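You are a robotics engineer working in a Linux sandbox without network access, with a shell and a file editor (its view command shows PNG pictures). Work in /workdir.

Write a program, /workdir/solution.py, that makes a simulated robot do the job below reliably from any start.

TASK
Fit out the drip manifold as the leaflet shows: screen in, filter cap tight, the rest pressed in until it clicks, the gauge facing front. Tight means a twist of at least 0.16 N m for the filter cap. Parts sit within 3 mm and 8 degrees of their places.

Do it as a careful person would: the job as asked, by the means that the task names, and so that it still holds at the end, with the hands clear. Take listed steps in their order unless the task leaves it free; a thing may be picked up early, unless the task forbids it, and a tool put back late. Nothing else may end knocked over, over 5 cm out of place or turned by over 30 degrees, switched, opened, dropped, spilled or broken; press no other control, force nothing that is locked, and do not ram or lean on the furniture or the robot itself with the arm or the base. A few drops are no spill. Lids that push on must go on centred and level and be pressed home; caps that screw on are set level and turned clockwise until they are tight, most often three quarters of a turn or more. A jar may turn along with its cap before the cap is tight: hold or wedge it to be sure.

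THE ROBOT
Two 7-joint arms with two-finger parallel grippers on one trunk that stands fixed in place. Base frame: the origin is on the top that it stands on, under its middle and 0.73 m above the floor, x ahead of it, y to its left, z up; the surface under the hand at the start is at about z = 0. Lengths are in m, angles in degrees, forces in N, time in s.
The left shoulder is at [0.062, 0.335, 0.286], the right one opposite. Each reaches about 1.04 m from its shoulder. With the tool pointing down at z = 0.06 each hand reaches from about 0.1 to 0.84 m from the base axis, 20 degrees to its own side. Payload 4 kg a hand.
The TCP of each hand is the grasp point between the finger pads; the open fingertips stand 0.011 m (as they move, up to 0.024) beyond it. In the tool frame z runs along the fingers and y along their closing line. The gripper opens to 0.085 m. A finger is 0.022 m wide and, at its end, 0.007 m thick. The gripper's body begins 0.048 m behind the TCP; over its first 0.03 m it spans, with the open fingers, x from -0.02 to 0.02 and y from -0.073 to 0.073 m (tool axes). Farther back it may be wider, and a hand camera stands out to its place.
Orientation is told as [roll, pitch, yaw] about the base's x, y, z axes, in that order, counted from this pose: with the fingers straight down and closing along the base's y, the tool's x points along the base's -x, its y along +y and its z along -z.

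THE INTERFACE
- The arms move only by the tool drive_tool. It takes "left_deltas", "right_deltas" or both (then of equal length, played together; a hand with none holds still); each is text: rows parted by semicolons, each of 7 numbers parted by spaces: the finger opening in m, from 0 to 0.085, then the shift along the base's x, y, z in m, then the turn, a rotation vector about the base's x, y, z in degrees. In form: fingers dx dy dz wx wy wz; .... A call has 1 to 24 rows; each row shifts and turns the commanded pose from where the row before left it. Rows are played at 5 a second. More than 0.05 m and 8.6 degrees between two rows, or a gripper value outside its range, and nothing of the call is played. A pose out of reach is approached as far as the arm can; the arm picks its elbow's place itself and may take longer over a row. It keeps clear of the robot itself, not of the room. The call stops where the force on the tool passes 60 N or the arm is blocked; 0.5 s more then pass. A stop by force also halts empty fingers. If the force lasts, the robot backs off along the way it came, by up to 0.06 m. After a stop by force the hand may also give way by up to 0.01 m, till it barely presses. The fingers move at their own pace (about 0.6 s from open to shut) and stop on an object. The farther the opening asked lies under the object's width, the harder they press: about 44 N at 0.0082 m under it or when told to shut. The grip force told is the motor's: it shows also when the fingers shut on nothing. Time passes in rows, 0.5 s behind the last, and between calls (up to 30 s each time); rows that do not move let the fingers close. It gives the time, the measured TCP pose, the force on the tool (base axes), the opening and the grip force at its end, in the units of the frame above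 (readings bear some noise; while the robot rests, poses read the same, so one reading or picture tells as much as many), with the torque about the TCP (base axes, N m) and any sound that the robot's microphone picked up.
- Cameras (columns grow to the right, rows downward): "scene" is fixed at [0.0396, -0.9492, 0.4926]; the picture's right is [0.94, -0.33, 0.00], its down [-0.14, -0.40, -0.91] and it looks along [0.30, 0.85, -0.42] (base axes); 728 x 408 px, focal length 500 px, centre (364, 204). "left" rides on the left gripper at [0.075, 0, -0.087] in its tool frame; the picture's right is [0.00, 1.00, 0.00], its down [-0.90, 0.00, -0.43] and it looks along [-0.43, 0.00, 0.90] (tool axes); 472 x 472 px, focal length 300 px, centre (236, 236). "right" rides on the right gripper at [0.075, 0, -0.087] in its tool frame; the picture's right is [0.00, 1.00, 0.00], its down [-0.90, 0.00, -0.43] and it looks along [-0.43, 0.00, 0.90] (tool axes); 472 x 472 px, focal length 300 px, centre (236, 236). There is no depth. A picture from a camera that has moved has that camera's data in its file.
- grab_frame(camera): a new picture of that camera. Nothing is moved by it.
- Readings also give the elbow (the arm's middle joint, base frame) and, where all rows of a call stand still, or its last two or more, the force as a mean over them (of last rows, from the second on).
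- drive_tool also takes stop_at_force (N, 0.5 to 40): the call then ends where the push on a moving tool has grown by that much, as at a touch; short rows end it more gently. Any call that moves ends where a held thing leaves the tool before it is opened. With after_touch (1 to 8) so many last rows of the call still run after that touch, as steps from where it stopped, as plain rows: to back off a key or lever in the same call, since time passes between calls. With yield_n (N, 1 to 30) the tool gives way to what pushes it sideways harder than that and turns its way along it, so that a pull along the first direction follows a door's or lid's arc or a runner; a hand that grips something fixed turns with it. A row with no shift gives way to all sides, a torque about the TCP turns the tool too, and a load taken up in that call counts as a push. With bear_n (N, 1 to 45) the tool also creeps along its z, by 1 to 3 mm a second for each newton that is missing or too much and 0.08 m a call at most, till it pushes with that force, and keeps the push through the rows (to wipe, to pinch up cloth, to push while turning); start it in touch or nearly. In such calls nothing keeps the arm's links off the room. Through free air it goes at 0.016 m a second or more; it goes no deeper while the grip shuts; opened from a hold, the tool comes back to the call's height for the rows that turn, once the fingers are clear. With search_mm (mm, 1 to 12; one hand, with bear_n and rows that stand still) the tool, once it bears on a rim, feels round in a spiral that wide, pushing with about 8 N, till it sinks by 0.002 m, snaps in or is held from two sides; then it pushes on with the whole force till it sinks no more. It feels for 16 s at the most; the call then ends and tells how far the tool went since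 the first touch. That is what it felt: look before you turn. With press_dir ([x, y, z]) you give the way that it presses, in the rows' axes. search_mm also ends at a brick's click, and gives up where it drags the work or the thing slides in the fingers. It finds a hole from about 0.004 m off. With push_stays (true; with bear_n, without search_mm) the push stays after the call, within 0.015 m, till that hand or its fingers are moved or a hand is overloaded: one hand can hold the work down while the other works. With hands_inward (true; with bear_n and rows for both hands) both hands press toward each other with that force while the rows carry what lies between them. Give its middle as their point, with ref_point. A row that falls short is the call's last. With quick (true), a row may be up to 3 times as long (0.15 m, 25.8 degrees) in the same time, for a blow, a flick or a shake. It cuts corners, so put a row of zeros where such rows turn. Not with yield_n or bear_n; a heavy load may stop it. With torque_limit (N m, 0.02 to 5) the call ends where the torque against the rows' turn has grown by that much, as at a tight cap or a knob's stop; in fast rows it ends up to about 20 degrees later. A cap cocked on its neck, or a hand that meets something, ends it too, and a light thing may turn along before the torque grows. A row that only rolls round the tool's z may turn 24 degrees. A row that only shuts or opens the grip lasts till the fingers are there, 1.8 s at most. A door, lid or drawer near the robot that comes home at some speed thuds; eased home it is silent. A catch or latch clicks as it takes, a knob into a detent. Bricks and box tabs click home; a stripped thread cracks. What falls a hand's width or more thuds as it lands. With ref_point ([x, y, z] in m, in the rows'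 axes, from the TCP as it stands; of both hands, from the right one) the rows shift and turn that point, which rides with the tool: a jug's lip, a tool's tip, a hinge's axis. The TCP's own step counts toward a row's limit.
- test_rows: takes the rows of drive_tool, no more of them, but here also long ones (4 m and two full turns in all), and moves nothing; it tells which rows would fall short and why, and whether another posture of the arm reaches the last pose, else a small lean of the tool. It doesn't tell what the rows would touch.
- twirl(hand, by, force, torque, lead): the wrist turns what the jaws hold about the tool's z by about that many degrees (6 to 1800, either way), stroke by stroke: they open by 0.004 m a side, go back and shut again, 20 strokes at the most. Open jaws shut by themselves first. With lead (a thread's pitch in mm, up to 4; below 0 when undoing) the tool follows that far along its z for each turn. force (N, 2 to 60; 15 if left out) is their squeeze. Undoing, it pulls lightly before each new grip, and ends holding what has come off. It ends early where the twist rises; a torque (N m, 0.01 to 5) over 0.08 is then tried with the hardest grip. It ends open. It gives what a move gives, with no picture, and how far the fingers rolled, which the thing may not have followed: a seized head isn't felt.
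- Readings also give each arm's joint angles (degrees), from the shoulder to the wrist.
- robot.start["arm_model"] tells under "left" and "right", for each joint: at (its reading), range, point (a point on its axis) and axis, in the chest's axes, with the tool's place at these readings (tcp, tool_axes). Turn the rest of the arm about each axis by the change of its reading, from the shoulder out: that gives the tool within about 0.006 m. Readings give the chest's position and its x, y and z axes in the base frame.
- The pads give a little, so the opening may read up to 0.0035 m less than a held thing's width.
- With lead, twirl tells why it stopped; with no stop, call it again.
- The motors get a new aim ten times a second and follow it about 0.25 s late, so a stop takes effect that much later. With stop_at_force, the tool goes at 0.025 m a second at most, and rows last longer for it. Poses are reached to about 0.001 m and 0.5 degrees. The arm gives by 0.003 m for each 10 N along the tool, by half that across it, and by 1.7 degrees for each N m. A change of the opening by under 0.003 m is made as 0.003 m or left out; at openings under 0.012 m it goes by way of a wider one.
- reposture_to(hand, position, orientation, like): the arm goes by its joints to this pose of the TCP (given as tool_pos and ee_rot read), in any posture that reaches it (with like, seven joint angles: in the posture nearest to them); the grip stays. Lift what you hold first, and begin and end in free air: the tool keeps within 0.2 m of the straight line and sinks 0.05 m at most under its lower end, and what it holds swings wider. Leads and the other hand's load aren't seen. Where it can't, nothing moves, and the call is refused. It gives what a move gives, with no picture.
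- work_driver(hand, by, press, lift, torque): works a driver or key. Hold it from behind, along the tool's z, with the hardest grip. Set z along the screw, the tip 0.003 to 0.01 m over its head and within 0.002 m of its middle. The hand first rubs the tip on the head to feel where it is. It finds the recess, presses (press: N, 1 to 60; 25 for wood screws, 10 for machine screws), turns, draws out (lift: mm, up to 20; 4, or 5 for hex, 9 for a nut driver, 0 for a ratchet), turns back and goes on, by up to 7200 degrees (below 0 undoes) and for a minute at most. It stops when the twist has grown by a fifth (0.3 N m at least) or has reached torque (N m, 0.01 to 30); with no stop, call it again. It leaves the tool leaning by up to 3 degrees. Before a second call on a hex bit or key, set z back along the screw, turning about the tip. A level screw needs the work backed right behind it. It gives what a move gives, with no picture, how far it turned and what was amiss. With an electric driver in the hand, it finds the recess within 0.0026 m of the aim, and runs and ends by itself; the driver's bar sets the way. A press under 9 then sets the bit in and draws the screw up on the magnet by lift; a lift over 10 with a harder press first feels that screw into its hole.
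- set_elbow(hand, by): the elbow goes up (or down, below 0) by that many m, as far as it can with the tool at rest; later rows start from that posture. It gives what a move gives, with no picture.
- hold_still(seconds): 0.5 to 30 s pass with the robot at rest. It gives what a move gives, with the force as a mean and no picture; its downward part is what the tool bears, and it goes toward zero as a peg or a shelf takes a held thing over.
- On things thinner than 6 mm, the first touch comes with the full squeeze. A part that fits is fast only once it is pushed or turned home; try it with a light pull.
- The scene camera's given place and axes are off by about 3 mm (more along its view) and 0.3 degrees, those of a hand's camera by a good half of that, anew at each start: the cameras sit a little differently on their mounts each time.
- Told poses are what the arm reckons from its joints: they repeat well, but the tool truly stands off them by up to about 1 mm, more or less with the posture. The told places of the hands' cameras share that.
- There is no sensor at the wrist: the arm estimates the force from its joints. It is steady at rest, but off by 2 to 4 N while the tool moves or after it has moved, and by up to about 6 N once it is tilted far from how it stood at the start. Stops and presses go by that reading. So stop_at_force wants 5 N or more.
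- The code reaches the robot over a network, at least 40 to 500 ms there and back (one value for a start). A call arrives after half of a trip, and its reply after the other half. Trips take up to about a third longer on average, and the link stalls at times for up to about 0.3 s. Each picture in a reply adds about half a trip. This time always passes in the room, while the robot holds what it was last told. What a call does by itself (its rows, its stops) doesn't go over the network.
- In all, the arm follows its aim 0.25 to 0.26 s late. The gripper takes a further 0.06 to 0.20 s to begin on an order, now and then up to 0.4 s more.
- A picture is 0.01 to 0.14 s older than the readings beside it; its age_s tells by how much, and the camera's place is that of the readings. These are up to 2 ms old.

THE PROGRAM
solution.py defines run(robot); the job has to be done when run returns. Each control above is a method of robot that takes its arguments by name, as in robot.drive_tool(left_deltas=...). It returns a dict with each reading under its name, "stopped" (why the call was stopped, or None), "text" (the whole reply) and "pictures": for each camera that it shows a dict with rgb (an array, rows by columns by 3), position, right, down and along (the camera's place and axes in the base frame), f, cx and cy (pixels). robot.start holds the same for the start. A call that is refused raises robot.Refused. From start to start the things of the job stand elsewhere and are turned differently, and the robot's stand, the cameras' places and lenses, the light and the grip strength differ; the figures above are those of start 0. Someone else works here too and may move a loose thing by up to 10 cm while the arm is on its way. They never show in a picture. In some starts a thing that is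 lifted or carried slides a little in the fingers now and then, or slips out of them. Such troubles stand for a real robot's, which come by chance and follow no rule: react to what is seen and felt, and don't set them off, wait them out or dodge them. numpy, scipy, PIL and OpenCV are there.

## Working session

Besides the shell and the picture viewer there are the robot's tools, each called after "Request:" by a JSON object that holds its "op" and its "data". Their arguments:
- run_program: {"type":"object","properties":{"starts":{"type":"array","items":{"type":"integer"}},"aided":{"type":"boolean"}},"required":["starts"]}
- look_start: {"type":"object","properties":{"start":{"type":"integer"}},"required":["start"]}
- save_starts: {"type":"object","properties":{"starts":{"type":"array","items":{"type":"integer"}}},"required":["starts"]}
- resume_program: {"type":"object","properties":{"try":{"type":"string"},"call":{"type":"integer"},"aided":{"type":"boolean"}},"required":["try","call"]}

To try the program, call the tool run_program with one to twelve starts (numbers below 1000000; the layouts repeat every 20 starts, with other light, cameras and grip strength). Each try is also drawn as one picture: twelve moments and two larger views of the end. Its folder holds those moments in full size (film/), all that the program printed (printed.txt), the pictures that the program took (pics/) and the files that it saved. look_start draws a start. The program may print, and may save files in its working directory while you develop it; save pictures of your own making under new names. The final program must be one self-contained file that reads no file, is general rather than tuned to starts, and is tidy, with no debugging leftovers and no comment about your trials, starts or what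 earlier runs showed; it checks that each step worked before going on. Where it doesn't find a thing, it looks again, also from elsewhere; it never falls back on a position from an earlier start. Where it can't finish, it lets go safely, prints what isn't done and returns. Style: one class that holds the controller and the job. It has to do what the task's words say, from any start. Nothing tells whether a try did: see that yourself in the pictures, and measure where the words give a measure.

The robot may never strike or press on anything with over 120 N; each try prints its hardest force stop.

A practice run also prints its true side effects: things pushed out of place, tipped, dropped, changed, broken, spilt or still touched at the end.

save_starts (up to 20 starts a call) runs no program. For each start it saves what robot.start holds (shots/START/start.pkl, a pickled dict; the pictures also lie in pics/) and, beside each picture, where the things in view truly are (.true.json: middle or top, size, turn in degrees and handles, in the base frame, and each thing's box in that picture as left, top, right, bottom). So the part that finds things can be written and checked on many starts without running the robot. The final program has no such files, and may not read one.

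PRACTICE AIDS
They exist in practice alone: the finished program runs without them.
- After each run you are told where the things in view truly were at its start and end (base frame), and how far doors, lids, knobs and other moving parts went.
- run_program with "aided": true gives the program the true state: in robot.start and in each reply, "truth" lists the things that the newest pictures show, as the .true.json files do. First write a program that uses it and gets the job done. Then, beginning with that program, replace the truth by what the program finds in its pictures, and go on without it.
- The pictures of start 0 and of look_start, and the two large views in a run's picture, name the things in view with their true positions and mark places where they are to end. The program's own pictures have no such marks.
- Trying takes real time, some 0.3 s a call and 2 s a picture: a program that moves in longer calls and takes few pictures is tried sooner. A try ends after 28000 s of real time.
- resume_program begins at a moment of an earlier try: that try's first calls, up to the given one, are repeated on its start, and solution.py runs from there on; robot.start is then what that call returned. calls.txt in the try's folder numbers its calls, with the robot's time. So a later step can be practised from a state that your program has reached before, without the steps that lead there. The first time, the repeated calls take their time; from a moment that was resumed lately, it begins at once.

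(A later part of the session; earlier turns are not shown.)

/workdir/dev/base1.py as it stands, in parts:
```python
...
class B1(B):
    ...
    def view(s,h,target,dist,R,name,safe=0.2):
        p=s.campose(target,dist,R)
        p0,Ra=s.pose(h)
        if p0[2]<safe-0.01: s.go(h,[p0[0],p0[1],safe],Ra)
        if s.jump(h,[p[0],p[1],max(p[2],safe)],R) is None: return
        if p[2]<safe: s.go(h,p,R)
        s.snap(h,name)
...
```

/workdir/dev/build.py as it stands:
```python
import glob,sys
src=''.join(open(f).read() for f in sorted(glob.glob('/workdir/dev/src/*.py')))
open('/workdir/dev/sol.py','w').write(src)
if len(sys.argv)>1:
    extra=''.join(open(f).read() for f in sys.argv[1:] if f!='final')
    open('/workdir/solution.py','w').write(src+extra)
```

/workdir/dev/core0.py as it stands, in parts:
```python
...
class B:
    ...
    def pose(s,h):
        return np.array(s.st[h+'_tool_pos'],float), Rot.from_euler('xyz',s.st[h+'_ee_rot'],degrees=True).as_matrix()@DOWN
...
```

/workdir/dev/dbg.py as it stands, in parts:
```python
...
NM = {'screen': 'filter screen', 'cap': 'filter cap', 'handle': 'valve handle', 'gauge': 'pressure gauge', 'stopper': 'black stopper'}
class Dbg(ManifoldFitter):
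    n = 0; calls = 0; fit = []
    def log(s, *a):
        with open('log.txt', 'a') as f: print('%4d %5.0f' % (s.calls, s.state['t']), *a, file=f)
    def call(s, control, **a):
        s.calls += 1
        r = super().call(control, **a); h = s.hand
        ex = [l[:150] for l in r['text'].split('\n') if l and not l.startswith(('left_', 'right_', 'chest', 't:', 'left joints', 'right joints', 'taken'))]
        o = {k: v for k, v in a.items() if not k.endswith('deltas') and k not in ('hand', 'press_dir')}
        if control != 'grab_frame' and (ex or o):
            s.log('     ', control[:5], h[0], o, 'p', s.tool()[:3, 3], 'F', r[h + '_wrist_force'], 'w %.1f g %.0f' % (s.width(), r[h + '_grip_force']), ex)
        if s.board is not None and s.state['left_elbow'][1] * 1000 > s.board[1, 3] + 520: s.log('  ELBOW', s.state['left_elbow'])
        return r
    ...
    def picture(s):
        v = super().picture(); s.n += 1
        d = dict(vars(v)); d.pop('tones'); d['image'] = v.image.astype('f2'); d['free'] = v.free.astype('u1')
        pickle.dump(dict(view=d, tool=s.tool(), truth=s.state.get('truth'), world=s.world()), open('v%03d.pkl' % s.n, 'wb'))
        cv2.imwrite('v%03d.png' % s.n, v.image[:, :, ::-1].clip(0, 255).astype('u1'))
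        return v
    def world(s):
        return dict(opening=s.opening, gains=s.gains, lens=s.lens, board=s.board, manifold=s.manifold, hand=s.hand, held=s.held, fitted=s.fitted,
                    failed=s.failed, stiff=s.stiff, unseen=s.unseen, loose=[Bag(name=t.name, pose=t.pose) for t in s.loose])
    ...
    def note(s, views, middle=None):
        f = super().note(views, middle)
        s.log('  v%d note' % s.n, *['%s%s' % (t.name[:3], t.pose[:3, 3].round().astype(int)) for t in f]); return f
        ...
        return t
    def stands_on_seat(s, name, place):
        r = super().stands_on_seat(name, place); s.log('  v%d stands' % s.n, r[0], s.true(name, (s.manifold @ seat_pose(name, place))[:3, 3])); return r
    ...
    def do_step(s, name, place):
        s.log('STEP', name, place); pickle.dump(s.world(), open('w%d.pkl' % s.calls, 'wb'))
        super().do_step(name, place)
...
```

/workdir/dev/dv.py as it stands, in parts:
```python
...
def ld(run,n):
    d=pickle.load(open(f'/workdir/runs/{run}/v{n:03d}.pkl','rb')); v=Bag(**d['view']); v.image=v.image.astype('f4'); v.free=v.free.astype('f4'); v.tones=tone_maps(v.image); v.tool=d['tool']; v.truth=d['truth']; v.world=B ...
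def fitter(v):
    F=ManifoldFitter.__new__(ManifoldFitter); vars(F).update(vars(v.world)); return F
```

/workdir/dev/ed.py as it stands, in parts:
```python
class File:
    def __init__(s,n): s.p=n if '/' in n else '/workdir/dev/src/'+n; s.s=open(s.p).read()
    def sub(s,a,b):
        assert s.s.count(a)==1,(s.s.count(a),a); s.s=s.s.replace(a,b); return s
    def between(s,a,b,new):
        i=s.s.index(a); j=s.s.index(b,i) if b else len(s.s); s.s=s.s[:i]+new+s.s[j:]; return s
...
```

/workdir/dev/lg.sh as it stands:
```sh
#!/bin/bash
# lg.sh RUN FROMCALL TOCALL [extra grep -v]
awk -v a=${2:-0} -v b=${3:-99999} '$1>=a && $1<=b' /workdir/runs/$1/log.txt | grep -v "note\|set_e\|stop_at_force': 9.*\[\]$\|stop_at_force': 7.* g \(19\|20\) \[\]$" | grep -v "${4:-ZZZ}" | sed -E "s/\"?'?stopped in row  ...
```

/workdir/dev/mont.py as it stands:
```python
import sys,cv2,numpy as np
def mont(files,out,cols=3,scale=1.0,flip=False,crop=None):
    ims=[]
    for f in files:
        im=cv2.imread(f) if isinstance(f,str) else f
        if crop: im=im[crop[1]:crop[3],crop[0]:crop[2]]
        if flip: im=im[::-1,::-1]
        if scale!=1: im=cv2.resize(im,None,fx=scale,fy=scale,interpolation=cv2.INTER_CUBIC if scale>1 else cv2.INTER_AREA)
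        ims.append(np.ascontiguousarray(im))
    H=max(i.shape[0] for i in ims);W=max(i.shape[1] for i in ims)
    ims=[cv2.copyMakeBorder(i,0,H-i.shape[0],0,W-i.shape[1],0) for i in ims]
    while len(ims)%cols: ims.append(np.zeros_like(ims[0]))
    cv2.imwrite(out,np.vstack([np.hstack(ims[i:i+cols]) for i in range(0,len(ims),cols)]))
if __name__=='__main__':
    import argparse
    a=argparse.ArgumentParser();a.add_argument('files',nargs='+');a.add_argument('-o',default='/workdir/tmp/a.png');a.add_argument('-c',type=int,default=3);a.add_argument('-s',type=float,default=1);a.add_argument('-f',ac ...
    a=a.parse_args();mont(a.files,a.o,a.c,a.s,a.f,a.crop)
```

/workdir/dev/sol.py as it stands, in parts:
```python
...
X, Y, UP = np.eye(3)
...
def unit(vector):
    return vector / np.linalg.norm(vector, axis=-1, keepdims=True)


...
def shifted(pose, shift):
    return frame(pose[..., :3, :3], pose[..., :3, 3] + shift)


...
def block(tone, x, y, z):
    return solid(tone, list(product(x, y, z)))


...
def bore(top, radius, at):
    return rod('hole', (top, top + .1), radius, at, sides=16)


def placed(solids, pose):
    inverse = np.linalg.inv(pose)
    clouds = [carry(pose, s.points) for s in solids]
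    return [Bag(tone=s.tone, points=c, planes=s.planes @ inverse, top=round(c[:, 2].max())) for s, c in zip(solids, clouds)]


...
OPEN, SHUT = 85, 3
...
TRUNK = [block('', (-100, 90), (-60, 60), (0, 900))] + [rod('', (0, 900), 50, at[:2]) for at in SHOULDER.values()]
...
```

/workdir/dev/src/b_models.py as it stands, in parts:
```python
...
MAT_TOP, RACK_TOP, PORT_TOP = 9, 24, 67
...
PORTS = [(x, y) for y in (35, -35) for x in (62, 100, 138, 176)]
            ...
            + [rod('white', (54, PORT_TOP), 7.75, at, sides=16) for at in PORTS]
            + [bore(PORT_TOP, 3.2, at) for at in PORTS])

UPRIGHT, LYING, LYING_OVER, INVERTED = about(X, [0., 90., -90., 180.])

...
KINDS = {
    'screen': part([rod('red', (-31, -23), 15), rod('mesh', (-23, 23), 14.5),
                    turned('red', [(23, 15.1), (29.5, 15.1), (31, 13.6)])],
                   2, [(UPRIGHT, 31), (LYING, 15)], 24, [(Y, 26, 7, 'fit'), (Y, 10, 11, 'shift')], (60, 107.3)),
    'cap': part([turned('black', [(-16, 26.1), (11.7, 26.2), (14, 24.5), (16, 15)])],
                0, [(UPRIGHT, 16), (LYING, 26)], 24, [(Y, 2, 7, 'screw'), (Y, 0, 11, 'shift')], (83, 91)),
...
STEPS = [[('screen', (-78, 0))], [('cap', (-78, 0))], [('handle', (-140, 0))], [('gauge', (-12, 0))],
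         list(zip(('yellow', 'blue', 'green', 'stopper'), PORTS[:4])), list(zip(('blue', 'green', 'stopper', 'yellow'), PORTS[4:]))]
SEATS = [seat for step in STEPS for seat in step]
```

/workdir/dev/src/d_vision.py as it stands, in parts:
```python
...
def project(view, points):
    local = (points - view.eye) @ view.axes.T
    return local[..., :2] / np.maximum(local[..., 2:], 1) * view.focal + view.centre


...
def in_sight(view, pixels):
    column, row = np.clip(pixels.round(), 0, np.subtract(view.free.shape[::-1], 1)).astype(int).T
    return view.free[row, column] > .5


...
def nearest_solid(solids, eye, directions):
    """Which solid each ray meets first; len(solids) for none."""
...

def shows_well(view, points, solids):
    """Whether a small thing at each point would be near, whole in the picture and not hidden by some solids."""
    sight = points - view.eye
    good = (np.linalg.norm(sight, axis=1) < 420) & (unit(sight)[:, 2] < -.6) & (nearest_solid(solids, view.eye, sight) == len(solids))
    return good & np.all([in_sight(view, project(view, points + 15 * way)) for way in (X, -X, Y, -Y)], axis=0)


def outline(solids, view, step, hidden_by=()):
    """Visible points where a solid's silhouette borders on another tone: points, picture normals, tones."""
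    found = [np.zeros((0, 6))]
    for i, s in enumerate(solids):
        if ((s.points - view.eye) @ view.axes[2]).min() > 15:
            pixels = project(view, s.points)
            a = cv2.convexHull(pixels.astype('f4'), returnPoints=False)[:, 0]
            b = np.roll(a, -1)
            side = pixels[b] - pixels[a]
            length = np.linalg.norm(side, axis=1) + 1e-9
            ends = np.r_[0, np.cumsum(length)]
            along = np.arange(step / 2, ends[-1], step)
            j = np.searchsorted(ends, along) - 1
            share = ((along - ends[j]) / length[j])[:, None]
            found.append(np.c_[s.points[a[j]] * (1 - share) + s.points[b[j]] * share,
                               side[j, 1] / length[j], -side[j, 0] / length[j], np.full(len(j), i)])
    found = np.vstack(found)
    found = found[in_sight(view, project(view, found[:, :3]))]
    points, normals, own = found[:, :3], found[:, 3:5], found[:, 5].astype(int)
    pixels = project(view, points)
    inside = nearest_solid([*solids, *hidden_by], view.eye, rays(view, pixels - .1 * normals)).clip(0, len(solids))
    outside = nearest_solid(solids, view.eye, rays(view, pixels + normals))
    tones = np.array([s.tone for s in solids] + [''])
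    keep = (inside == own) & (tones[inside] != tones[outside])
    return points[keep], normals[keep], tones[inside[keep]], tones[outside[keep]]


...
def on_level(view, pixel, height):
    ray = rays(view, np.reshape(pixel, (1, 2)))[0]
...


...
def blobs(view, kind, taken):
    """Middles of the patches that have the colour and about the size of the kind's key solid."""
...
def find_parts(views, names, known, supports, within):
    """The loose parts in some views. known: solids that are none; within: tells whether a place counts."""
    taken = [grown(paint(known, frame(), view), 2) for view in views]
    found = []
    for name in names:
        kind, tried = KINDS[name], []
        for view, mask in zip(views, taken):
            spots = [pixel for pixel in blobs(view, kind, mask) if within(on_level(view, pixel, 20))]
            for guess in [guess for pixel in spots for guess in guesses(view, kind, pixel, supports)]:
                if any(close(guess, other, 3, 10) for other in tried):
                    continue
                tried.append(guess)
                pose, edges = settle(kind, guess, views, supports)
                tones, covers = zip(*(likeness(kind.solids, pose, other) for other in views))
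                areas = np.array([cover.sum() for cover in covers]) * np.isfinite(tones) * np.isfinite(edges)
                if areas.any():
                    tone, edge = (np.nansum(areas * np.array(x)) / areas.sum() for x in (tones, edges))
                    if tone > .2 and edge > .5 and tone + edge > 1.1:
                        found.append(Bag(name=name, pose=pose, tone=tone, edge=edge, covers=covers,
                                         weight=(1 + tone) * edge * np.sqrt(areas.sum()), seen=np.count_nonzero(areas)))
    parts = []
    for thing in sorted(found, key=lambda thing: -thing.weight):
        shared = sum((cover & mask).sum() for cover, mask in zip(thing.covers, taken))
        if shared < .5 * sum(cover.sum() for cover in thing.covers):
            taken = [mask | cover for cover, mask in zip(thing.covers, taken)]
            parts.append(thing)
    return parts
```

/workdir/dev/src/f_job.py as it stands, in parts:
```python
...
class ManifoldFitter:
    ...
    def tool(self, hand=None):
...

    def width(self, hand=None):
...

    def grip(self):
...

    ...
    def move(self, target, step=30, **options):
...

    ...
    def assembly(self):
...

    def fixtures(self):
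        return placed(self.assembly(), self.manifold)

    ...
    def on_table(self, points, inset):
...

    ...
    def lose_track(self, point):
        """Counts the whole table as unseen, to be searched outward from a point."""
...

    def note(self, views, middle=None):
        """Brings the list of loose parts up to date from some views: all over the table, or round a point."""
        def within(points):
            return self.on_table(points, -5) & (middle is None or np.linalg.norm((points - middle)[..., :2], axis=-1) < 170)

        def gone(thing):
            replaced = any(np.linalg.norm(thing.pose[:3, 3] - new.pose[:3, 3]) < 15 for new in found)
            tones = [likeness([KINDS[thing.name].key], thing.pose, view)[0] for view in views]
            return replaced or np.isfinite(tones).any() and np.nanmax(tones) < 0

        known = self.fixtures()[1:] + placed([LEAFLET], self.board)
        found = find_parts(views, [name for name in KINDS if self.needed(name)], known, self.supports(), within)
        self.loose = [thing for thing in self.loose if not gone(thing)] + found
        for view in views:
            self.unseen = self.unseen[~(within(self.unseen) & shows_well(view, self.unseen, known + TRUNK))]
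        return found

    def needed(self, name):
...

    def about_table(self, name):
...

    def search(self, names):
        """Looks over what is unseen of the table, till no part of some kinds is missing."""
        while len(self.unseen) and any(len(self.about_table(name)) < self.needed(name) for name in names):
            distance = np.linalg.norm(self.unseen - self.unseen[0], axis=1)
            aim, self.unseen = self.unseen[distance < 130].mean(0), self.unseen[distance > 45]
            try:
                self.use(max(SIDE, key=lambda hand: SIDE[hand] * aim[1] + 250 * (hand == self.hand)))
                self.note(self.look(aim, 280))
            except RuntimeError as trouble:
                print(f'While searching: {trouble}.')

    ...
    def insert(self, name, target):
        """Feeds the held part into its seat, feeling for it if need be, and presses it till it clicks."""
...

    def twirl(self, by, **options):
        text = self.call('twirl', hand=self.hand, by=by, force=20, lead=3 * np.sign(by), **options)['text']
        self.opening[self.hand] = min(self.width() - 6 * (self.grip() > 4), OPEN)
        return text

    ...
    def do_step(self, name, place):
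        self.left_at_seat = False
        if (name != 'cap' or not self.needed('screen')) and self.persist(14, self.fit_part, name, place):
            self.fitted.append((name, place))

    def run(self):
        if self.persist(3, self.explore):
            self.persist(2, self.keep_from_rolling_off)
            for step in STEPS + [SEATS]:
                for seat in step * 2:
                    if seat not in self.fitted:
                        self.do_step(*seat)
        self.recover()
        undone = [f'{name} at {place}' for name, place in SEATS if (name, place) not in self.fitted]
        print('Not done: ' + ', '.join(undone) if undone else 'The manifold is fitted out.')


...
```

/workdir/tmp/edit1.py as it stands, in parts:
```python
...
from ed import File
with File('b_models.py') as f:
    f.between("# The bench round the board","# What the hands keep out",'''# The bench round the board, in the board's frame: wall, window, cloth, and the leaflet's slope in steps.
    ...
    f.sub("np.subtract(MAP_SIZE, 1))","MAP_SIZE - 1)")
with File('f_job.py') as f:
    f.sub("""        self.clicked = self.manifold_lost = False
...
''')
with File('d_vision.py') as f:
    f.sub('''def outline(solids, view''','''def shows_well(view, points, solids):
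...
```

```bash
cd /workdir; cat > tmp/e2.py <<'EOF'
import sys; sys.path.insert(0,'/workdir/dev')
from ed import File
with File('b_models.py') as f:
    f.sub("""            + [bore(PORT_TOP, 3.2, at) for at in PORTS])
""","""            + [bore(PORT_TOP, 3.2, at) for at in PORTS])
BRACKETS = [block('', (x - 4, x + 4), (y - 14, y + 14), (18, 44)) for x, y in [(-166, 0), *product((81, 157), (35, -35))]]
""")
with File('d_vision.py') as f:
    f.between("def shows_well(","def outline(",'''def in_range(view, points, solids, farthest=500, flattest=.5):
    """Whether each point is near, seen from above and not hidden by some solids."""
    sight = points - view.eye
    return ((np.linalg.norm(sight, axis=1) < farthest) & (unit(sight)[:, 2] < -flattest)
            & (nearest_solid(solids, view.eye, sight) == len(solids)))


def shows_well(view, points, solids):
    """Whether a small thing at each point would be plain to see and whole in the picture."""
    whole = [in_sight(view, project(view, points + 15 * way)) for way in (X, -X, Y, -Y)]
    return in_range(view, points, solids, 420, .6) & np.all(whole, axis=0)


''')
    f.sub("""            spots = [pixel for pixel in blobs(view, kind, mask) if within(on_level(view, pixel, 20))]
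""","""            spots = [pixel for pixel in blobs(view, kind, mask)
                     if within(point := on_level(view, pixel, 20)) and in_range(view, point[None], TRUNK)]
""")
    f.sub("""                    if tone > .2 and edge > .5 and tone + edge > 1.1:
""","""                    brightness = np.median(np.vstack([other.image[cover] for other, cover in zip(views, covers)]))
                    if tone > .2 and edge > .5 and tone + edge > 1.1 and (name != 'stopper' or brightness < 68):
""")
    f.sub("""weight=(1 + tone) * edge * np.sqrt(areas.sum()), seen=np.count_nonzero(areas)))""","""weight=(1 + tone) * edge * np.sqrt(areas.sum())))""")
with File('f_job.py') as f:
    f.sub("return placed(self.assembly(), self.manifold)","return placed(self.assembly() + BRACKETS, self.manifold)")
    f.sub("return self.on_table(points, -5) &","return self.on_table(points, 0) &")
    f.sub("""        self.loose = [thing for thing in self.loose if not gone(thing)] + found
""","""        before, self.loose = self.loose, [thing for thing in self.loose if not gone(thing)] + found
        for thing in before:
            if len(self.about_table(thing.name)) < min(self.needed(thing.name), sum(old.name == thing.name for old in before)):
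                if all(thing is not kept for kept in self.loose):
                    self.lose_track(thing.pose[:3, 3])
""")
    f.sub("SIDE[hand] * aim[1] + 250 * (hand == self.hand)))","SIDE[hand] * aim[1] + 250 * (hand == self.hand and aim[0] > 200)))")
    f.between("    def twirl(","    def stands_on_seat(",'''    def twirl(self, way, ended, **options):
        """Turns the cap one way or the other till a reply tells of the end. Gives how far that was, or 0."""
        rolled = 0
        for _ in range(4):
            text = self.call('twirl', hand=self.hand, by=1200 * way, force=20, lead=3 * way, **options)['text']
            self.opening[self.hand] = min(self.width() - 6 * (self.grip() > 4), OPEN)
            rolled += abs(float(text.partition('fingers rolled:')[2].split()[0]))
            if ended(text):
                return rolled
        return 0

    def screw_on(self, target):
        """Sets the held cap on its neck and turns it till it is tight; takes it off again if it sticks halfway."""
        depth, cap = KINDS['cap'].entry - KINDS['cap'].seat, self.held
        self.move(shifted(target, (depth + 8) * UP))
        self.move(target, 1, stop_at_force=6)
        if self.tool()[2, 3] - target[2, 3] > depth + 5:
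            raise RuntimeError('the cap did not settle on its neck')
        self.held = None
        if self.twirl(1, lambda text: 'rose to the torque' in text, torque=.27) < 600:
            self.twirl(-1, lambda text: self.grip() > 4)
            self.held = cap if self.grip() > 4 else None
            raise RuntimeError('the cap did not come tight at its seat')

''')
    f.sub("""            self.fitted.append((name, place))
""","""            self.fitted.append((name, place))
""")
    f.sub("""            for step in STEPS + [SEATS]:
                for seat in step * 2:
                    if seat not in self.fitted:
                        self.do_step(*seat)
""","""            for step in STEPS + [SEATS]:
                count = -1
                while count < len(self.fitted):
                    count = len(self.fitted)
                    for seat in step:
                        if seat not in self.fitted:
                            self.do_step(*seat)
""")
EOF
cd dev && python3 ../tmp/e2.py && cd .. && python3 dev/build.py dev/dbg.py && grep -n "seen" dev/src/*.py | grep "\.seen" ; dev/lg.sh 019_start3 97 200; grep -n "handle is no" -B8 runs/019_start0/log.txt | grep -v "set_e" | cut -c1-220 | sed -E 's/ +/ /g'
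```

```text
 97 312 STEP handle (-140, 0)
 102 320 plan handle [205.3 329.3 16.5] axis [-7. -7. 0.] t0.91 e0.87 TRUE-est [0.7 -1.3 0.5] tilt 90 | left cost 6.5 w 20 lean 38 38 [303.2 272.4 36.1] 1.1s
 108 333 v29 picked w 20.0 g 39
 111 339 l {saf: 7} p [303.2 272.4 35.8] F [0.3, -0.2, -1.9] w 20.0 g 39 []
 117 348 plan handle [294.8 273. 16.4] axis [0. -10. 0.] t0.95 e0.87 TRUE-est [1.2 -1. 0.6] tilt 90 | right cost 4.4 w 52 lean 38 52 [294.7 255.5 31.5] 1.1s
 125 373 v32 picked w 52.0 g 30
 128 382 r {saf: 7} p [295. 255.7 31.4] F [0.1, -2.6, 2.0] w 52.0 g 30 []
 137 403 plan handle [295.6 272.6 18.9] axis [-0. -0. 10.] t0.87 e0.92 TRUE-est [0.4 -0.6 0.1] tilt 0 | left cost 0.2 w 15 lean 15 14 seats 0.1s
 139 408 SETBACK RuntimeError: the handle is no longer where it was
 144 417 plan handle [248.4 249.2 19. ] axis [-0. 0. 10.] t0.88 e0.87 TRUE-est [0.6 -0.2 0. ] tilt 0 | left cost 0.7 w 15 lean 15 14 seats 0.1s
 150 430 v38 picked w 14.8 g 50
 152 434 v39 line fit [0.3 0.6 -0.6] 1deg s0.79 TRUE-est [1. 0.9 -0.5] tilt 1 corr [-0.8 0.4 0.9] z 90.8
 154 439 l {saf: 6} p [181.7 -42.8 95.4] F [0.6, -1.4, -1.2] w 14.8 g 50 []
 155 441 l {saf: 7} p [182.6 -42.5 90.9] F [-0.5, -2.7, -0.1] w 14.8 g 50 []
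 156 443 l {bear_n: 32.305} p [182.4 -42.9 89.5] F [-4.7, 4.4, 32.4] w 14.8 g 50 [heard: snap]
 158 447 STEP gauge (-12, 0)
 162 453 plan gauge [394.4 190.2 45.1] axis [0. 0. 10.] t0.82 e0.89 TRUE-est [0.6 -0.2 -0.1] tilt 0 | left cost 0.0 w 18 lean 0 1 seats 0.1s
 169 467 v42 picked w 17.9 g 50
 172 476 v43 line fit [-0.8 -0.8 -0.7] 2deg s0.89 TRUE-est [-0.8 -0.5 -0.4] tilt 0 corr [0.3 0.9 0.4] z 115.0
 174 481 l {saf: 6} p [299.5 6.2 121.1] F [0.1, -0.4, -1.6] w 17.9 g 49 []
 175 483 l {saf: 7} p [299.5 6.1 115.7] F [0.8, -0.1, -1.0] w 17.9 g 50 [TOUCH]
 176 485 l {bear_n: 32.435} p [299.1 6.6 114.4] F [-3.0, 8.6, 33.5] w 17.9 g 50 [heard: snap]
 178 489 STEP yellow (62, 35)
 183 497 shove yellow [286.2 -298.4 18.5] (right, array([-7.7, 18.5, 0. ]), array([312.1, -326.7, 44.6])) 2.5s
 189 521 r {saf: 10} p [297.5 -290.9 44.3] F [-2.6, -1.8, 2.0] w 2.1 g 0 []
 195 532 plan yellow [268.3 -281.4 18.7] axis [-8. -6. 0.] t0.84 e0.92 TRUE-est [0.7 -0.6 0.3] tilt 90 | left cost 3.7 w 34 lean 0 0 [334.7 -147.6 35.2] 0.8s
805-1649 3796 v527 note sto[ 168 -197 8] cap[-48 39 16] sto[ 183 -249 8] sto[-49 5 8]
806-1649 3796 searched [] 1025
808-1651 3805 SETBACK RuntimeError: a place is out of reach
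809-1652 3807 STEP handle (-140, 0)
810-1656 3812 v529 note han[184 249 9]
811-1656 3812 plan handle [184.2 249.4 8.6] axis [6. 8. 0.] t0.97 e0.85 TRUE-est [1.8 1.6 0.4] tilt 90 | left cost 7.0 w 20 lean 27 38 [301.5 207.6 36.1] 1.3s
812:1659 3818 SETBACK RuntimeError: the handle is no longer where it was
```

```bash
cd /workdir; python3 - <<'EOF'
s=open('dev/dbg.py').read()
s=s.replace("""        s.calls += 1
""","""        s.calls += 1
        if s.calls > 1000: raise Cut()
""").replace("class Dbg(","class Cut(BaseException): pass\nclass Dbg(").replace("""        d.run()
""","""        try: d.run()
        except Cut: print('CUT')
""")
open('dev/dbg.py','w').write(s)
EOF
python3 dev/build.py dev/dbg.py; python3 - <<'EOF'
import sys; sys.path.insert(0,'/workdir/dev')
from dv import *
for run,ns in (('019_start0',[10]),('019_start0',[33]),('019_start2',[78,79]),('019_start2',[11]),('019_start0',[56])):
    V=[ld(run,n) for n in ns]; F=fitter(V[-1]); F.manifold=ld(run,20).world.manifold; F.board=ld(run,20).world.board
    t=time.time(); f=F.note(V); print(run,ns,[(x.name,x.pose[:3,3].round().tolist()) for x in f],round(time.time()-t,1),len(F.unseen))
EOF
```

```text
019_start0 [10] [('stopper', [448.0, -308.0, 17.0]), ('green', [470.0, -358.0, 18.0]), ('yellow', [402.0, -310.0, 19.0]), ('yellow', [311.0, -329.0, 18.0])] 1.2 638
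019_start0 [33] [('stopper', [168.0, -197.0, 8.0])] 0.2 298
019_start2 [78, 79] [('yellow', [211.0, -43.0, 19.0]), ('green', [187.0, -57.0, 10.0])] 1.9 0
019_start2 [11] [('yellow', [405.0, -369.0, 19.0]), ('stopper', [442.0, -258.0, 17.0]), ('green', [438.0, -218.0, 18.0]), ('blue', [205.0, -381.0, 10.0]), ('stopper', [314.0, -292.0, 17.0]), ('blue', [317.0, -216.0, 18.0]), ('green', [189.0, -59.0, 9.0])] 0.7 566
019_start0 [56] [('stopper', [452.0, -307.0, 17.0]), ('blue', [429.0, -241.0, 19.0]), ('yellow', [379.0, -466.0, 19.0]), ('yellow', [323.0, -350.0, 19.0]), ('stopper', [166.0, -196.0, 8.0]), ('blue', [300.0, -362.0, 19.0]), ('green', [187.0, -249.0, 10.0]), ('stopper', [368.0, -245.0, 26.0])] 3.1 702
```

Request:
{"op": "run_program", "data": {"starts": [20,1,4,6,7,9], "aided": true}}

```text
start 20: the program ran to its end; ended at 1123 s after 512 calls; force stops 0; side effects: none; picture: runs/020_start20/film.png
truly, at the start (base frame, m): drip manifold middle [0.325, -0.07, 0.043], turned -90.0 degrees; filter screen middle [0.395, 0.28, 0.04], turned -90.0 degrees; filter cap middle [0.285, 0.28, 0.025], turned -90.0 degrees; valve handle middle [0.187, 0.251, 0.009], turned 144.0 degrees; pressure gauge middle [0.405, 0.236, 0.018], turned -118.0 degrees; blue dripper middle [0.318, -0.391, 0.019], turned -40.0 degrees; green dripper middle [0.188, -0.249, 0.009], turned -139.0 degrees; black stopper middle [0.45, -0.308, 0.017], turned 8.0 degrees; yellow dripper middle [0.314, -0.328, 0.019], turned 179.0 degrees; yellow dripper middle [0.404, -0.309, 0.019], turned 64.0 degrees; blue dripper middle [0.239, -0.474, 0.019], turned -146.0 degrees; green dripper middle [0.471, -0.357, 0.019], turned -78.0 degrees; black stopper middle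 [0.168, -0.196, 0.008], turned 132.0 degrees; manifold leaflet middle [0.654, -0.094, 0.138], turned -91.0 degrees; blue cloth middle [0.289, -0.589, 0.017], its own corners [[0.275, -0.584, 0.001], [0.342, -0.605, 0.001], [0.406, -0.556, 0.001], [0.214, -0.534, 0.001]], 28% lying open; manifold work board middle [0.375, -0.07, 0.012], turned -90.0 degrees
truly, at the end (base frame, m): drip manifold middle [0.326, -0.07, 0.043], turned -90.0 degrees; filter cap middle [0.326, 0.008, 0.083], turned -27.0 degrees; pressure gauge middle [0.326, -0.058, 0.088], turned -90.0 degrees; blue dripper middle [0.29, -0.132, 0.074], turned 61.0 degrees; green dripper middle [0.29, -0.17, 0.074], turned 57.0 degrees; black stopper middle [0.36, -0.246, 0.07], turned -76.0 degrees; yellow dripper middle [0.36, -0.132, 0.074], turned 134.0 degrees; yellow dripper middle [0.29, -0.246, 0.074], turned 179.0 degrees; blue dripper middle [0.36, -0.17, 0.074], turned -30.0 degrees; green dripper middle [0.36, -0.208, 0.074], turned 12.0 degrees; black stopper middle [0.29, -0.208, 0.07], turned -152.0 degrees; manifold work board middle [0.375, -0.07, 0.012], turned -90.0 degrees; blue cloth middle [0.289, -0.589, 0.017], its own corners [[0.275, -0.584, 0.001], [0.342, -0.605, 0.001], [0.406, -0.556, 0.001], [0.214, -0.534, 0.001]], 28% lying open; manifold leaflet middle [0.654, -0.094, 0.138], turned -91.0 degrees
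Setback: the manifold is not where it was.
The manifold is fitted out.

start 1: the program ran to its end; ended at 1848 s after 1000 calls; force stops 0; side effects: none; picture: runs/020_start1/film.png
truly, at the start (base frame, m): drip manifold middle [0.325, -0.07, 0.043], turned -90.0 degrees; filter screen middle [0.408, 0.296, 0.04], turned 149.0 degrees; filter cap middle [0.271, 0.296, 0.025], turned 96.0 degrees; valve handle middle [0.214, 0.191, 0.017], turned -77.0 degrees; pressure gauge middle [0.395, 0.19, 0.045], turned -90.0 degrees; blue dripper middle [0.319, -0.365, 0.019], turned -65.0 degrees; green dripper middle [0.219, -0.142, 0.018], turned 103.0 degrees; black stopper middle [0.485, -0.352, 0.017], turned -29.0 degrees; yellow dripper middle [0.275, -0.419, 0.03], turned -90.0 degrees; yellow dripper middle [0.398, -0.431, 0.018], turned -15.0 degrees; blue dripper middle [0.195, -0.463, 0.01], turned 94.0 degrees; green dripper middle [0.431, -0.274, 0.018], turned 41.0 degrees; black stopper middle [0.275, -0.372, 0.026], turned -90.0 degrees; manifold leaflet middle [0.648, -0.07, 0.138], turned -90.0 degrees; blue cloth middle [0.289, -0.589, 0.017], its own corners [[0.275, -0.584, 0.001], [0.342, -0.605, 0.001], [0.406, -0.556, 0.001], [0.214, -0.534, 0.001]], 28% lying open; manifold work board middle [0.375, -0.07, 0.012], turned -90.0 degrees
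truly, at the end (base frame, m): drip manifold middle [0.318, -0.102, 0.043], turned -91.0 degrees; filter cap middle [0.32, -0.024, 0.083], turned 96.0 degrees; pressure gauge middle [0.386, 0.151, 0.047], turned -134.0 degrees; blue dripper middle [0.293, -0.481, 0.018], turned -60.0 degrees; black stopper middle [0.497, -0.4, 0.017], turned 150.0 degrees; yellow dripper middle [0.369, -0.527, 0.018], turned -19.0 degrees; blue dripper middle [0.106, -0.374, 0.009], turned -148.0 degrees; green dripper middle [0.53, -0.383, 0.018], turned -141.0 degrees; black stopper middle [0.264, -0.404, 0.026], turned -91.0 degrees; blue cloth middle [0.289, -0.594, 0.018], its own corners [[0.275, -0.584, 0.001], [0.341, -0.607, 0.001], [0.408, -0.563, 0.001], [0.212, -0.549, 0.001]], 25% lying open; manifold work board middle [0.369, -0.103, 0.012], turned -91.0 degrees
Setback: the cap has shifted in the fingers.
The handle at (-140, 0) stands in its seat and was pressed hard, but no click was heard.
While searching: a place is out of reach.
While searching: a place is out of reach.
Setback: no loose gauge is seen.
Setback: the manifold is not where it was.
While searching: a place is out of reach.
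Setback: the yellow cannot be grasped where it is.
CUT

start 4: the program ran to its end; ended at 2090 s after 1000 calls; force stops 0; side effects: none; picture: runs/020_start4/film.png
truly, at the start (base frame, m): drip manifold middle [0.275, 0.03, 0.043], turned -90.0 degrees; filter screen middle [0.354, 0.36, 0.04], turned -100.0 degrees; filter cap middle [0.245, 0.363, 0.025], turned -114.0 degrees; valve handle middle [0.169, 0.254, 0.017], turned -143.0 degrees; pressure gauge middle [0.345, 0.29, 0.045], turned -90.0 degrees; blue dripper middle [0.407, -0.253, 0.019], turned 55.0 degrees; green dripper middle [0.129, -0.144, 0.01], turned -164.0 degrees; black stopper middle [0.374, -0.298, 0.017], turned 0.0 degrees; yellow dripper middle [0.254, -0.315, 0.019], turned 54.0 degrees; yellow dripper middle [0.383, -0.193, 0.019], turned 30.0 degrees; blue dripper middle [0.126, -0.091, 0.01], turned -28.0 degrees; green dripper middle [0.364, -0.363, 0.019], turned 19.0 degrees; black stopper middle [0.166, -0.003, 0.017], turned 57.0 degrees; manifold leaflet middle [0.608, 0.031, 0.138], turned -90.0 degrees; manifold work board middle [0.325, 0.03, 0.012], turned -90.0 degrees
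truly, at the end (base frame, m): drip manifold middle [0.275, 0.03, 0.043], turned -90.0 degrees; filter cap middle [0.275, 0.108, 0.083], turned 170.0 degrees; valve handle middle [0.275, 0.17, 0.073], turned -90.0 degrees; pressure gauge middle [0.427, 0.21, 0.041], turned -90.0 degrees; green dripper middle [0.129, -0.144, 0.01], turned -164.0 degrees; black stopper middle [0.376, -0.298, 0.017], turned 9.0 degrees; yellow dripper middle [0.251, -0.355, 0.018], turned -33.0 degrees; yellow dripper middle [0.323, -0.199, 0.018], turned 114.0 degrees; blue dripper middle [0.126, -0.091, 0.01], turned -28.0 degrees; green dripper middle [0.31, -0.399, 0.018], turned -76.0 degrees; black stopper middle [0.165, -0.001, 0.017], turned 119.0 degrees; blue cloth middle [0.239, -0.489, 0.017], its own corners [[0.225, -0.484, 0.001], [0.292, -0.505, 0.001], [0.356, -0.456, 0.001], [0.164, -0.434, 0.001]], 28% lying open; manifold work board middle [0.325, 0.03, 0.012], turned -90.0 degrees
Setback: the cap slipped out of the fingers.
Setback: the gauge did not go in.
CUT

start 6: the program ran to its end; ended at 1105 s after 576 calls; force stops 0; side effects: none; picture: runs/020_start6/film.png
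truly, at the start (base frame, m): drip manifold middle [0.325, 0.13, 0.043], turned -90.0 degrees; filter screen middle [0.382, 0.467, 0.04], turned -179.0 degrees; filter cap middle [0.285, 0.48, 0.025], turned -90.0 degrees; valve handle middle [0.234, 0.341, 0.017], turned 79.0 degrees; pressure gauge middle [0.395, 0.39, 0.045], turned -90.0 degrees; blue dripper middle [0.391, -0.131, 0.018], turned 45.0 degrees; green dripper middle [0.225, 0.096, 0.018], turned 70.0 degrees; black stopper middle [0.414, -0.19, 0.017], turned 40.0 degrees; yellow dripper middle [0.179, -0.012, 0.01], turned -176.0 degrees; yellow dripper middle [0.422, -0.264, 0.019], turned 168.0 degrees; blue dripper middle [0.228, -0.055, 0.018], turned 1.0 degrees; green dripper middle [0.48, -0.148, 0.018], turned 37.0 degrees; black stopper middle [0.229, -0.002, 0.017], turned -36.0 degrees; manifold leaflet middle [0.654, 0.123, 0.138], turned -90.0 degrees; manifold work board middle [0.375, 0.13, 0.012], turned -90.0 degrees
truly, at the end (base frame, m): drip manifold middle [0.326, 0.13, 0.043], turned -90.0 degrees; blue dripper middle [0.291, 0.068, 0.074], turned -31.0 degrees; green dripper middle [0.36, -0.008, 0.074], turned -45.0 degrees; black stopper middle [0.29, -0.008, 0.07], turned 12.0 degrees; yellow dripper middle [0.29, -0.046, 0.074], turned -120.0 degrees; green dripper middle [0.29, 0.03, 0.074], turned 180.0 degrees; black stopper middle [0.36, -0.046, 0.07], turned -44.0 degrees; manifold work board middle [0.375, 0.13, 0.012], turned -90.0 degrees; blue cloth middle [0.289, -0.389, 0.017], its own corners [[0.275, -0.384, 0.001], [0.342, -0.405, 0.001], [0.406, -0.356, 0.001], [0.214, -0.334, 0.001]], 28% lying open; manifold leaflet middle [0.654, 0.123, 0.138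], turned -90.0 degrees
Setback: the green slipped out of the fingers.
The manifold is fitted out.

start 7: the program ran to its end; ended at 1138 s after 574 calls; force stops 0; side effects: none; picture: runs/020_start7/film.png
truly, at the start (base frame, m): drip manifold middle [0.332, 0.045, 0.041], turned 5.0 degrees; filter screen middle [0.395, 0.28, 0.04], turned -90.0 degrees; filter cap middle [0.285, 0.28, 0.025], turned -90.0 degrees; valve handle middle [0.183, 0.264, 0.009], turned -16.0 degrees; pressure gauge middle [0.395, 0.19, 0.045], turned -90.0 degrees; blue dripper middle [0.404, -0.444, 0.018], turned -110.0 degrees; green dripper middle [0.176, -0.27, 0.01], turned 103.0 degrees; black stopper middle [0.414, -0.398, 0.017], turned -130.0 degrees; yellow dripper middle [0.212, -0.149, 0.018], turned 93.0 degrees; yellow dripper middle [0.468, -0.279, 0.018], turned -179.0 degrees; blue dripper middle [0.31, -0.462, 0.018], turned 154.0 degrees; green dripper middle [0.444, -0.474, 0.018], turned 81.0 degrees; black stopper middle [0.212, -0.2, 0.017], turned 146.0 degrees; manifold leaflet middle [0.659, -0.069, 0.138], turned -90.0 degrees; manifold work board middle [0.375, -0.07, 0.012], turned -90.0 degrees; blue cloth middle [0.289, -0.589, 0.017], its own corners [[0.275, -0.584, 0.001], [0.342, -0.605, 0.001], [0.406, -0.556, 0.001], [0.214, -0.534, 0.001]], 28% lying open
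truly, at the end (base frame, m): drip manifold middle [0.332, 0.045, 0.041], turned 5.0 degrees; filter cap middle [0.254, 0.038, 0.081], turned 126.0 degrees; valve handle middle [0.192, 0.032, 0.07], turned -175.0 degrees; blue dripper middle [0.428, 0.089, 0.073], turned -39.0 degrees; green dripper middle [0.466, 0.093, 0.074], turned -173.0 degrees; black stopper middle [0.504, 0.096, 0.07], turned -54.0 degrees; yellow dripper middle [0.51, 0.027, 0.074], turned -54.0 degrees; blue dripper middle [0.397, 0.016, 0.073], turned 5.0 degrees; green dripper middle [0.435, 0.019, 0.074], turned -55.0 degrees; black stopper middle [0.472, 0.023, 0.069], turned -39.0 degrees; manifold work board middle [0.375, -0.07, 0.012], turned -90.0 degrees; blue cloth middle [0.289, -0.589, 0.017], its own corners [[0.275, -0.584, 0.001], [0.342, -0.605, 0.001], [0.406, -0.556, 0.001], [0.214, -0.534, 0.001]], 28% lying open
the right hand did not arrive: it fell short.
While searching: the right hand did not arrive: it fell short.
While searching: the right hand did not arrive: it fell short.
While searching: the right hand did not arrive: it fell short.
While searching: the right hand did not arrive: it fell short.
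While searching: the right hand did not arrive: it fell short.
While searching: the right hand did not arrive: it fell short.
While searching: the right hand did not arrive: it fell short.
While searching: the right hand did not arrive: it fell short.
While searching: the right hand did not arrive: it fell short.
While searching: the right hand did not arrive: it fell short.
While searching: the right hand did not arrive: it fell short.
While searching: the right hand did not arrive: it fell short.
While searching: the right hand did not arrive: it fell short.
While searching: the right hand did not arrive: it fell short.
While searching: the right hand did not arrive: it fell short.
While searching: the right hand did not arrive: it fell short.
While searching: the right hand did not arrive: it fell short.
While searching: the right hand did not arrive: it fell short.
While searching: the right hand did not arrive: it fell short.
While searching: the right hand did not arrive: it fell short.
While searching: the right hand did not arrive: it fell short.
While searching: the right hand did not arrive: it fell short.
While searching: the right hand did not arrive: it fell short.
While searching: the right hand did not arrive: it fell short.
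While searching: the right hand did not arrive: it fell short.
While searching: the right hand did not arrive: it fell short.
While searching: the right hand did not arrive: it fell short.
While searching: the right hand did not arrive: it fell short.
Setback: the right hand did not arrive: stopped in row 10 (left hand): the arm was blocked (hand on the other arm); the commanded pose is now the measured one.
While searching: the right hand did not arrive: stopped in row 6 (right hand): the arm was blocked (hand on the other arm); the commanded pose is now the measured one.
While searching: the right hand did not arrive: stopped in row 7 (left hand): the arm was blocked (hand on the other arm); the commanded pose is now the measured one.
While searching: the right hand did not arrive: stopped in row 5 (left hand): the arm was blocked (hand on the other arm); the commanded pose is now the measured one.
The manifold is fitted out.

start 9: the program ran to its end; ended at 1125 s after 493 calls; force stops 0; side effects: none; picture: runs/020_start9/film.png
truly, at the start (base frame, m): drip manifold middle [0.321, 0.046, 0.041], turned 11.0 degrees; filter screen middle [0.415, 0.399, 0.04], turned 167.0 degrees; filter cap middle [0.285, 0.38, 0.025], turned -90.0 degrees; valve handle middle [0.234, 0.298, 0.017], turned 65.0 degrees; pressure gauge middle [0.395, 0.29, 0.045], turned -90.0 degrees; blue dripper middle [0.46, -0.317, 0.019], turned 117.0 degrees; green dripper middle [0.315, -0.377, 0.019], turned 112.0 degrees; black stopper middle [0.385, -0.323, 0.017], turned 116.0 degrees; yellow dripper middle [0.166, -0.121, 0.009], turned 176.0 degrees; yellow dripper middle [0.42, -0.338, 0.019], turned 153.0 degrees; blue dripper middle [0.304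, -0.311, 0.019], turned -178.0 degrees; green dripper middle [0.342, -0.176, 0.019], turned -162.0 degrees; black stopper middle [0.182, -0.376, 0.008], turned 100.0 degrees; manifold leaflet middle [0.659, 0.036, 0.138], turned -90.0 degrees; blue cloth middle [0.289, -0.489, 0.017], its own corners [[0.275, -0.484, 0.001], [0.342, -0.505, 0.001], [0.406, -0.456, 0.001], [0.214, -0.434, 0.001]], 28% lying open; manifold work board middle [0.375, 0.03, 0.012], turned -90.0 degrees
truly, at the end (base frame, m): drip manifold middle [0.321, 0.046, 0.041], turned 11.0 degrees; filter cap middle [0.244, 0.031, 0.081], turned -69.0 degrees; valve handle middle [0.184, 0.02, 0.07], turned -169.0 degrees; pressure gauge middle [0.309, 0.044, 0.086], turned 11.0 degrees; blue dripper middle [0.413, 0.099, 0.074], turned -109.0 degrees; green dripper middle [0.45, 0.106, 0.074], turned -93.0 degrees; black stopper middle [0.463, 0.038, 0.07], turned -48.0 degrees; yellow dripper middle [0.375, 0.092, 0.073], turned -125.0 degrees; yellow dripper middle [0.5, 0.045, 0.074], turned -49.0 degrees; blue dripper middle [0.389, 0.023, 0.073], turned -49.0 degrees; green dripper middle [0.426, 0.03, 0.074], turned -93.0 degrees; black stopper middle [0.487, 0.114, 0.07], turned -64.0 degrees; manifold leaflet middle [0.659, 0.036, 0.138], turned -90.0 degrees; manifold work board middle [0.375, 0.03, 0.012], turned -90.0 degrees
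Setback: the left hand did not arrive: there is no clear way.
Setback: the blue has shifted in the fingers.
Setback: the fingers met something beside the blue.
Setback: the fingers met something beside the blue.
The manifold is fitted out.
```

```bash
cd /workdir; dev/lg.sh 020_start1 0 215 | cut -c1-190
```

```text
 23 46 SEARCH [blue, stopper] 688
 40 77 searched [] 602
 40 77 board [374.4 -68.8] man [324.2 -71.5 0.9] [-0.1 -0. -90.2] {left: array([-0.5, -0.1, 0.4, 0. , 0.1, -0. ]), right: array([1.4, 2.9, 3.1, -0. , 0.1, 0. ])}
 44 85 plan green [218.3 -143.1 18.6] axis [10. 2. 0.] t0.84 e0.88 TRUE-est [0.7 1.1 -0.6] tilt 90 | right cost 2.7 w 19 lean 15 15 [477. 86.7 37.2] 0.9s
 50 97 v18 picked w 18.9 g 24
 52 104 r {saf: 7} p [476.7 85.9 38. ] F [0.3, 0.6, 1.7] w 18.9 g 24 []
 54 107 STEP screen (-78, 0)
 60 120 plan screen [408.1 294.6 40.3] axis [0. 0. 10.] t0.97 e0.87 TRUE-est [-0.1 1.4 -0.3] tilt 0 | left cost 0.0 w 30 lean 0 0 seats 0.4s
 66 133 v21 picked w 30.4 g 24
 68 138 v22 line fit [-1.2 -0.7 0.9] 1deg s0.83 TRUE-est [-1.9 -0.1 -0.6] tilt 2 corr [1.5 1.7 -1. ] z 103.4
 70 142 l {saf: 6} p [326.8 8.4 143.5] F [0.6, -0.8, -0.4] w 30.4 g 25 []
 71 146 l {saf: 7} p [327. 8. 102.9] F [0.4, 0.6, 5.1] w 30.4 g 24 []
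 73 150 see_home screen
 76 153 v23 stands True TRUE-est [1.4 0.5 -0.8] tilt 0
 76 153 STEP cap (-78, 0)
 80 158 plan cap [271.5 295.8 25.4] axis [0. 0. 10.] t0.97 e0.95 TRUE-est [-0.5 0.2 -0.4] tilt 0 | left cost 1.7 w 52 lean 25 25 [396.9 292.6 43.2] 1.0s
 86 170 v26 picked w 51.7 g 23
 88 174 l {saf: 7} p [396.8 292.5 43.1] F [0.0, 0.1, -0.7] w 51.7 g 24 []
 94 181 plan cap [395. 290.9 25.6] axis [-0. -0. 10.] t0.94 e0.96 TRUE-est [0. 1.1 -0.6] tilt 0 | left cost 0.0 w 52 lean 0 0 seats 0.3s
 100 192 v29 picked w 51.7 g 24
 102 196 v30 line fit [-1.7 -0.3 1.3] 8deg s0.53 TRUE-est [1.6 1. 0.2] tilt 0 corr None z 99.3
 102 196 SETBACK RuntimeError: the cap has shifted in the fingers
 105 203 l {saf: 7} p [395.3 291.2 41.8] F [-0.8, 0.4, -0.2] w 51.7 g 24 []
 112 210 plan cap [394.9 291.9 25.5] axis [-0. -0. 10.] t0.83 e0.90 TRUE-est [0.1 0.1 -0.5] tilt 0 | left cost 0.0 w 52 lean 0 0 seats 0.3s
 119 221 v33 picked w 51.2 g 24
 121 225 v34 line fit [-0.4 0.2 0.4] 1deg s0.58 TRUE-est [0.7 0.3 -0.9] tilt 0 corr [1. 1.1 -0.8] z 99.3
 123 229 l {saf: 6} p [325.2 7.7 107.3] F [2.1, 0.3, -1.3] w 51.2 g 24 [TOUCH]
 124 293 twirl l {by: 1200, force: 20, lead: 3, torque: 0.27} p [325.3 7.5 101.9] F [0.3, 0.3, -2.8] w 64.8 g 0 [fingers rolled: 1000.0, strokes: 6]
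 125 317 twirl l {by: 1200, force: 20, lead: 3, torque: 0.27} p [324.8 7.5 102.2] F [-0.1, 1.8, -1.7] w 75.1 g 0 [fingers rolled: 71.0, strokes: 3, stopped: the twist at the wrist rose to th
 126 319 STEP handle (-140, 0)
 131 327 plan handle [213.8 191.2 16.5] axis [-10. -2. 0.] t0.95 e0.82 TRUE-est [0.2 -0.2 0.5] tilt 90 | left cost 5.4 w 20 lean 25 25 [478.6 273.6 36.8] 1.6s
 137 337 v37 picked w 20.1 g 29
 139 343 l {saf: 7} p [478.2 273. 37. ] F [0.8, -1.4, -0.1] w 20.4 g 28 []
 147 354 plan handle [474.5 270.3 16.5] axis [5. -9. 0.] t0.92 e0.92 TRUE-est [0.5 0.7 0.5] tilt 90 | right cost 3.2 w 52 lean 45 45 [474.4 254.9 33.5] 2.1s
 158 381 v40 picked w 52.0 g 24
 161 389 r {saf: 7} p [474.7 256. 42.7] F [1.3, 1.7, 1.8] w 52.0 g 24 [TOUCH]
 169 405 plan handle [473.6 267.9 19. ] axis [-0. -0. 10.] t0.95 e0.87 TRUE-est [0.4 1.1 -0. ] tilt 0 | left cost 0.0 w 15 lean 0 0 seats 0.2s
 176 417 v43 picked w 14.8 g 41
 178 421 v44 line fit [0.1 -0.9 -0.6] 2deg s0.97 TRUE-est [0.4 -0.5 -0. ] tilt 1 corr [-4. 0.6 0.5] z 92.1
 180 425 l {saf: 6} p [321.8 69.6 96.6] F [-0.3, 0.2, -0.2] w 14.8 g 41 []
 181 426 l {saf: 7} p [320.6 69. 90.6] F [1.1, -1.3, -0.6] w 14.8 g 41 []
 182 428 l {bear_n: 26.715000000000003} p [320.9 69.8 81.5] F [-0.5, 5.0, 18.4] w 15.1 g 41 []
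 183 430 l {bear_n: 36.99} p [320.9 69.7 81.4] F [-3.2, 8.4, 38.5] w 15.1 g 41 []
 185 434 see_home handle
 188 436 v45 stands True TRUE-est [-3.9 1.5 -9.8] tilt 12
 191 441 l {saf: 7} p [321.5 69.8 105.8] F [1.2, -1.3, 0.6] w 3.2 g 0 []
 192 443 l {bear_n: 32} p [322.2 69.3 101.2] F [-6.3, 5.4, 31.6] w 3.6 g 2 []
 193 445 l {bear_n: 45} p [322.2 69.3 100.8] F [-7.2, 8.4, 46.1] w 3.6 g 2 []
 195 448 STEP gauge (-12, 0)
 195 448 SEARCH [gauge] 1031
```

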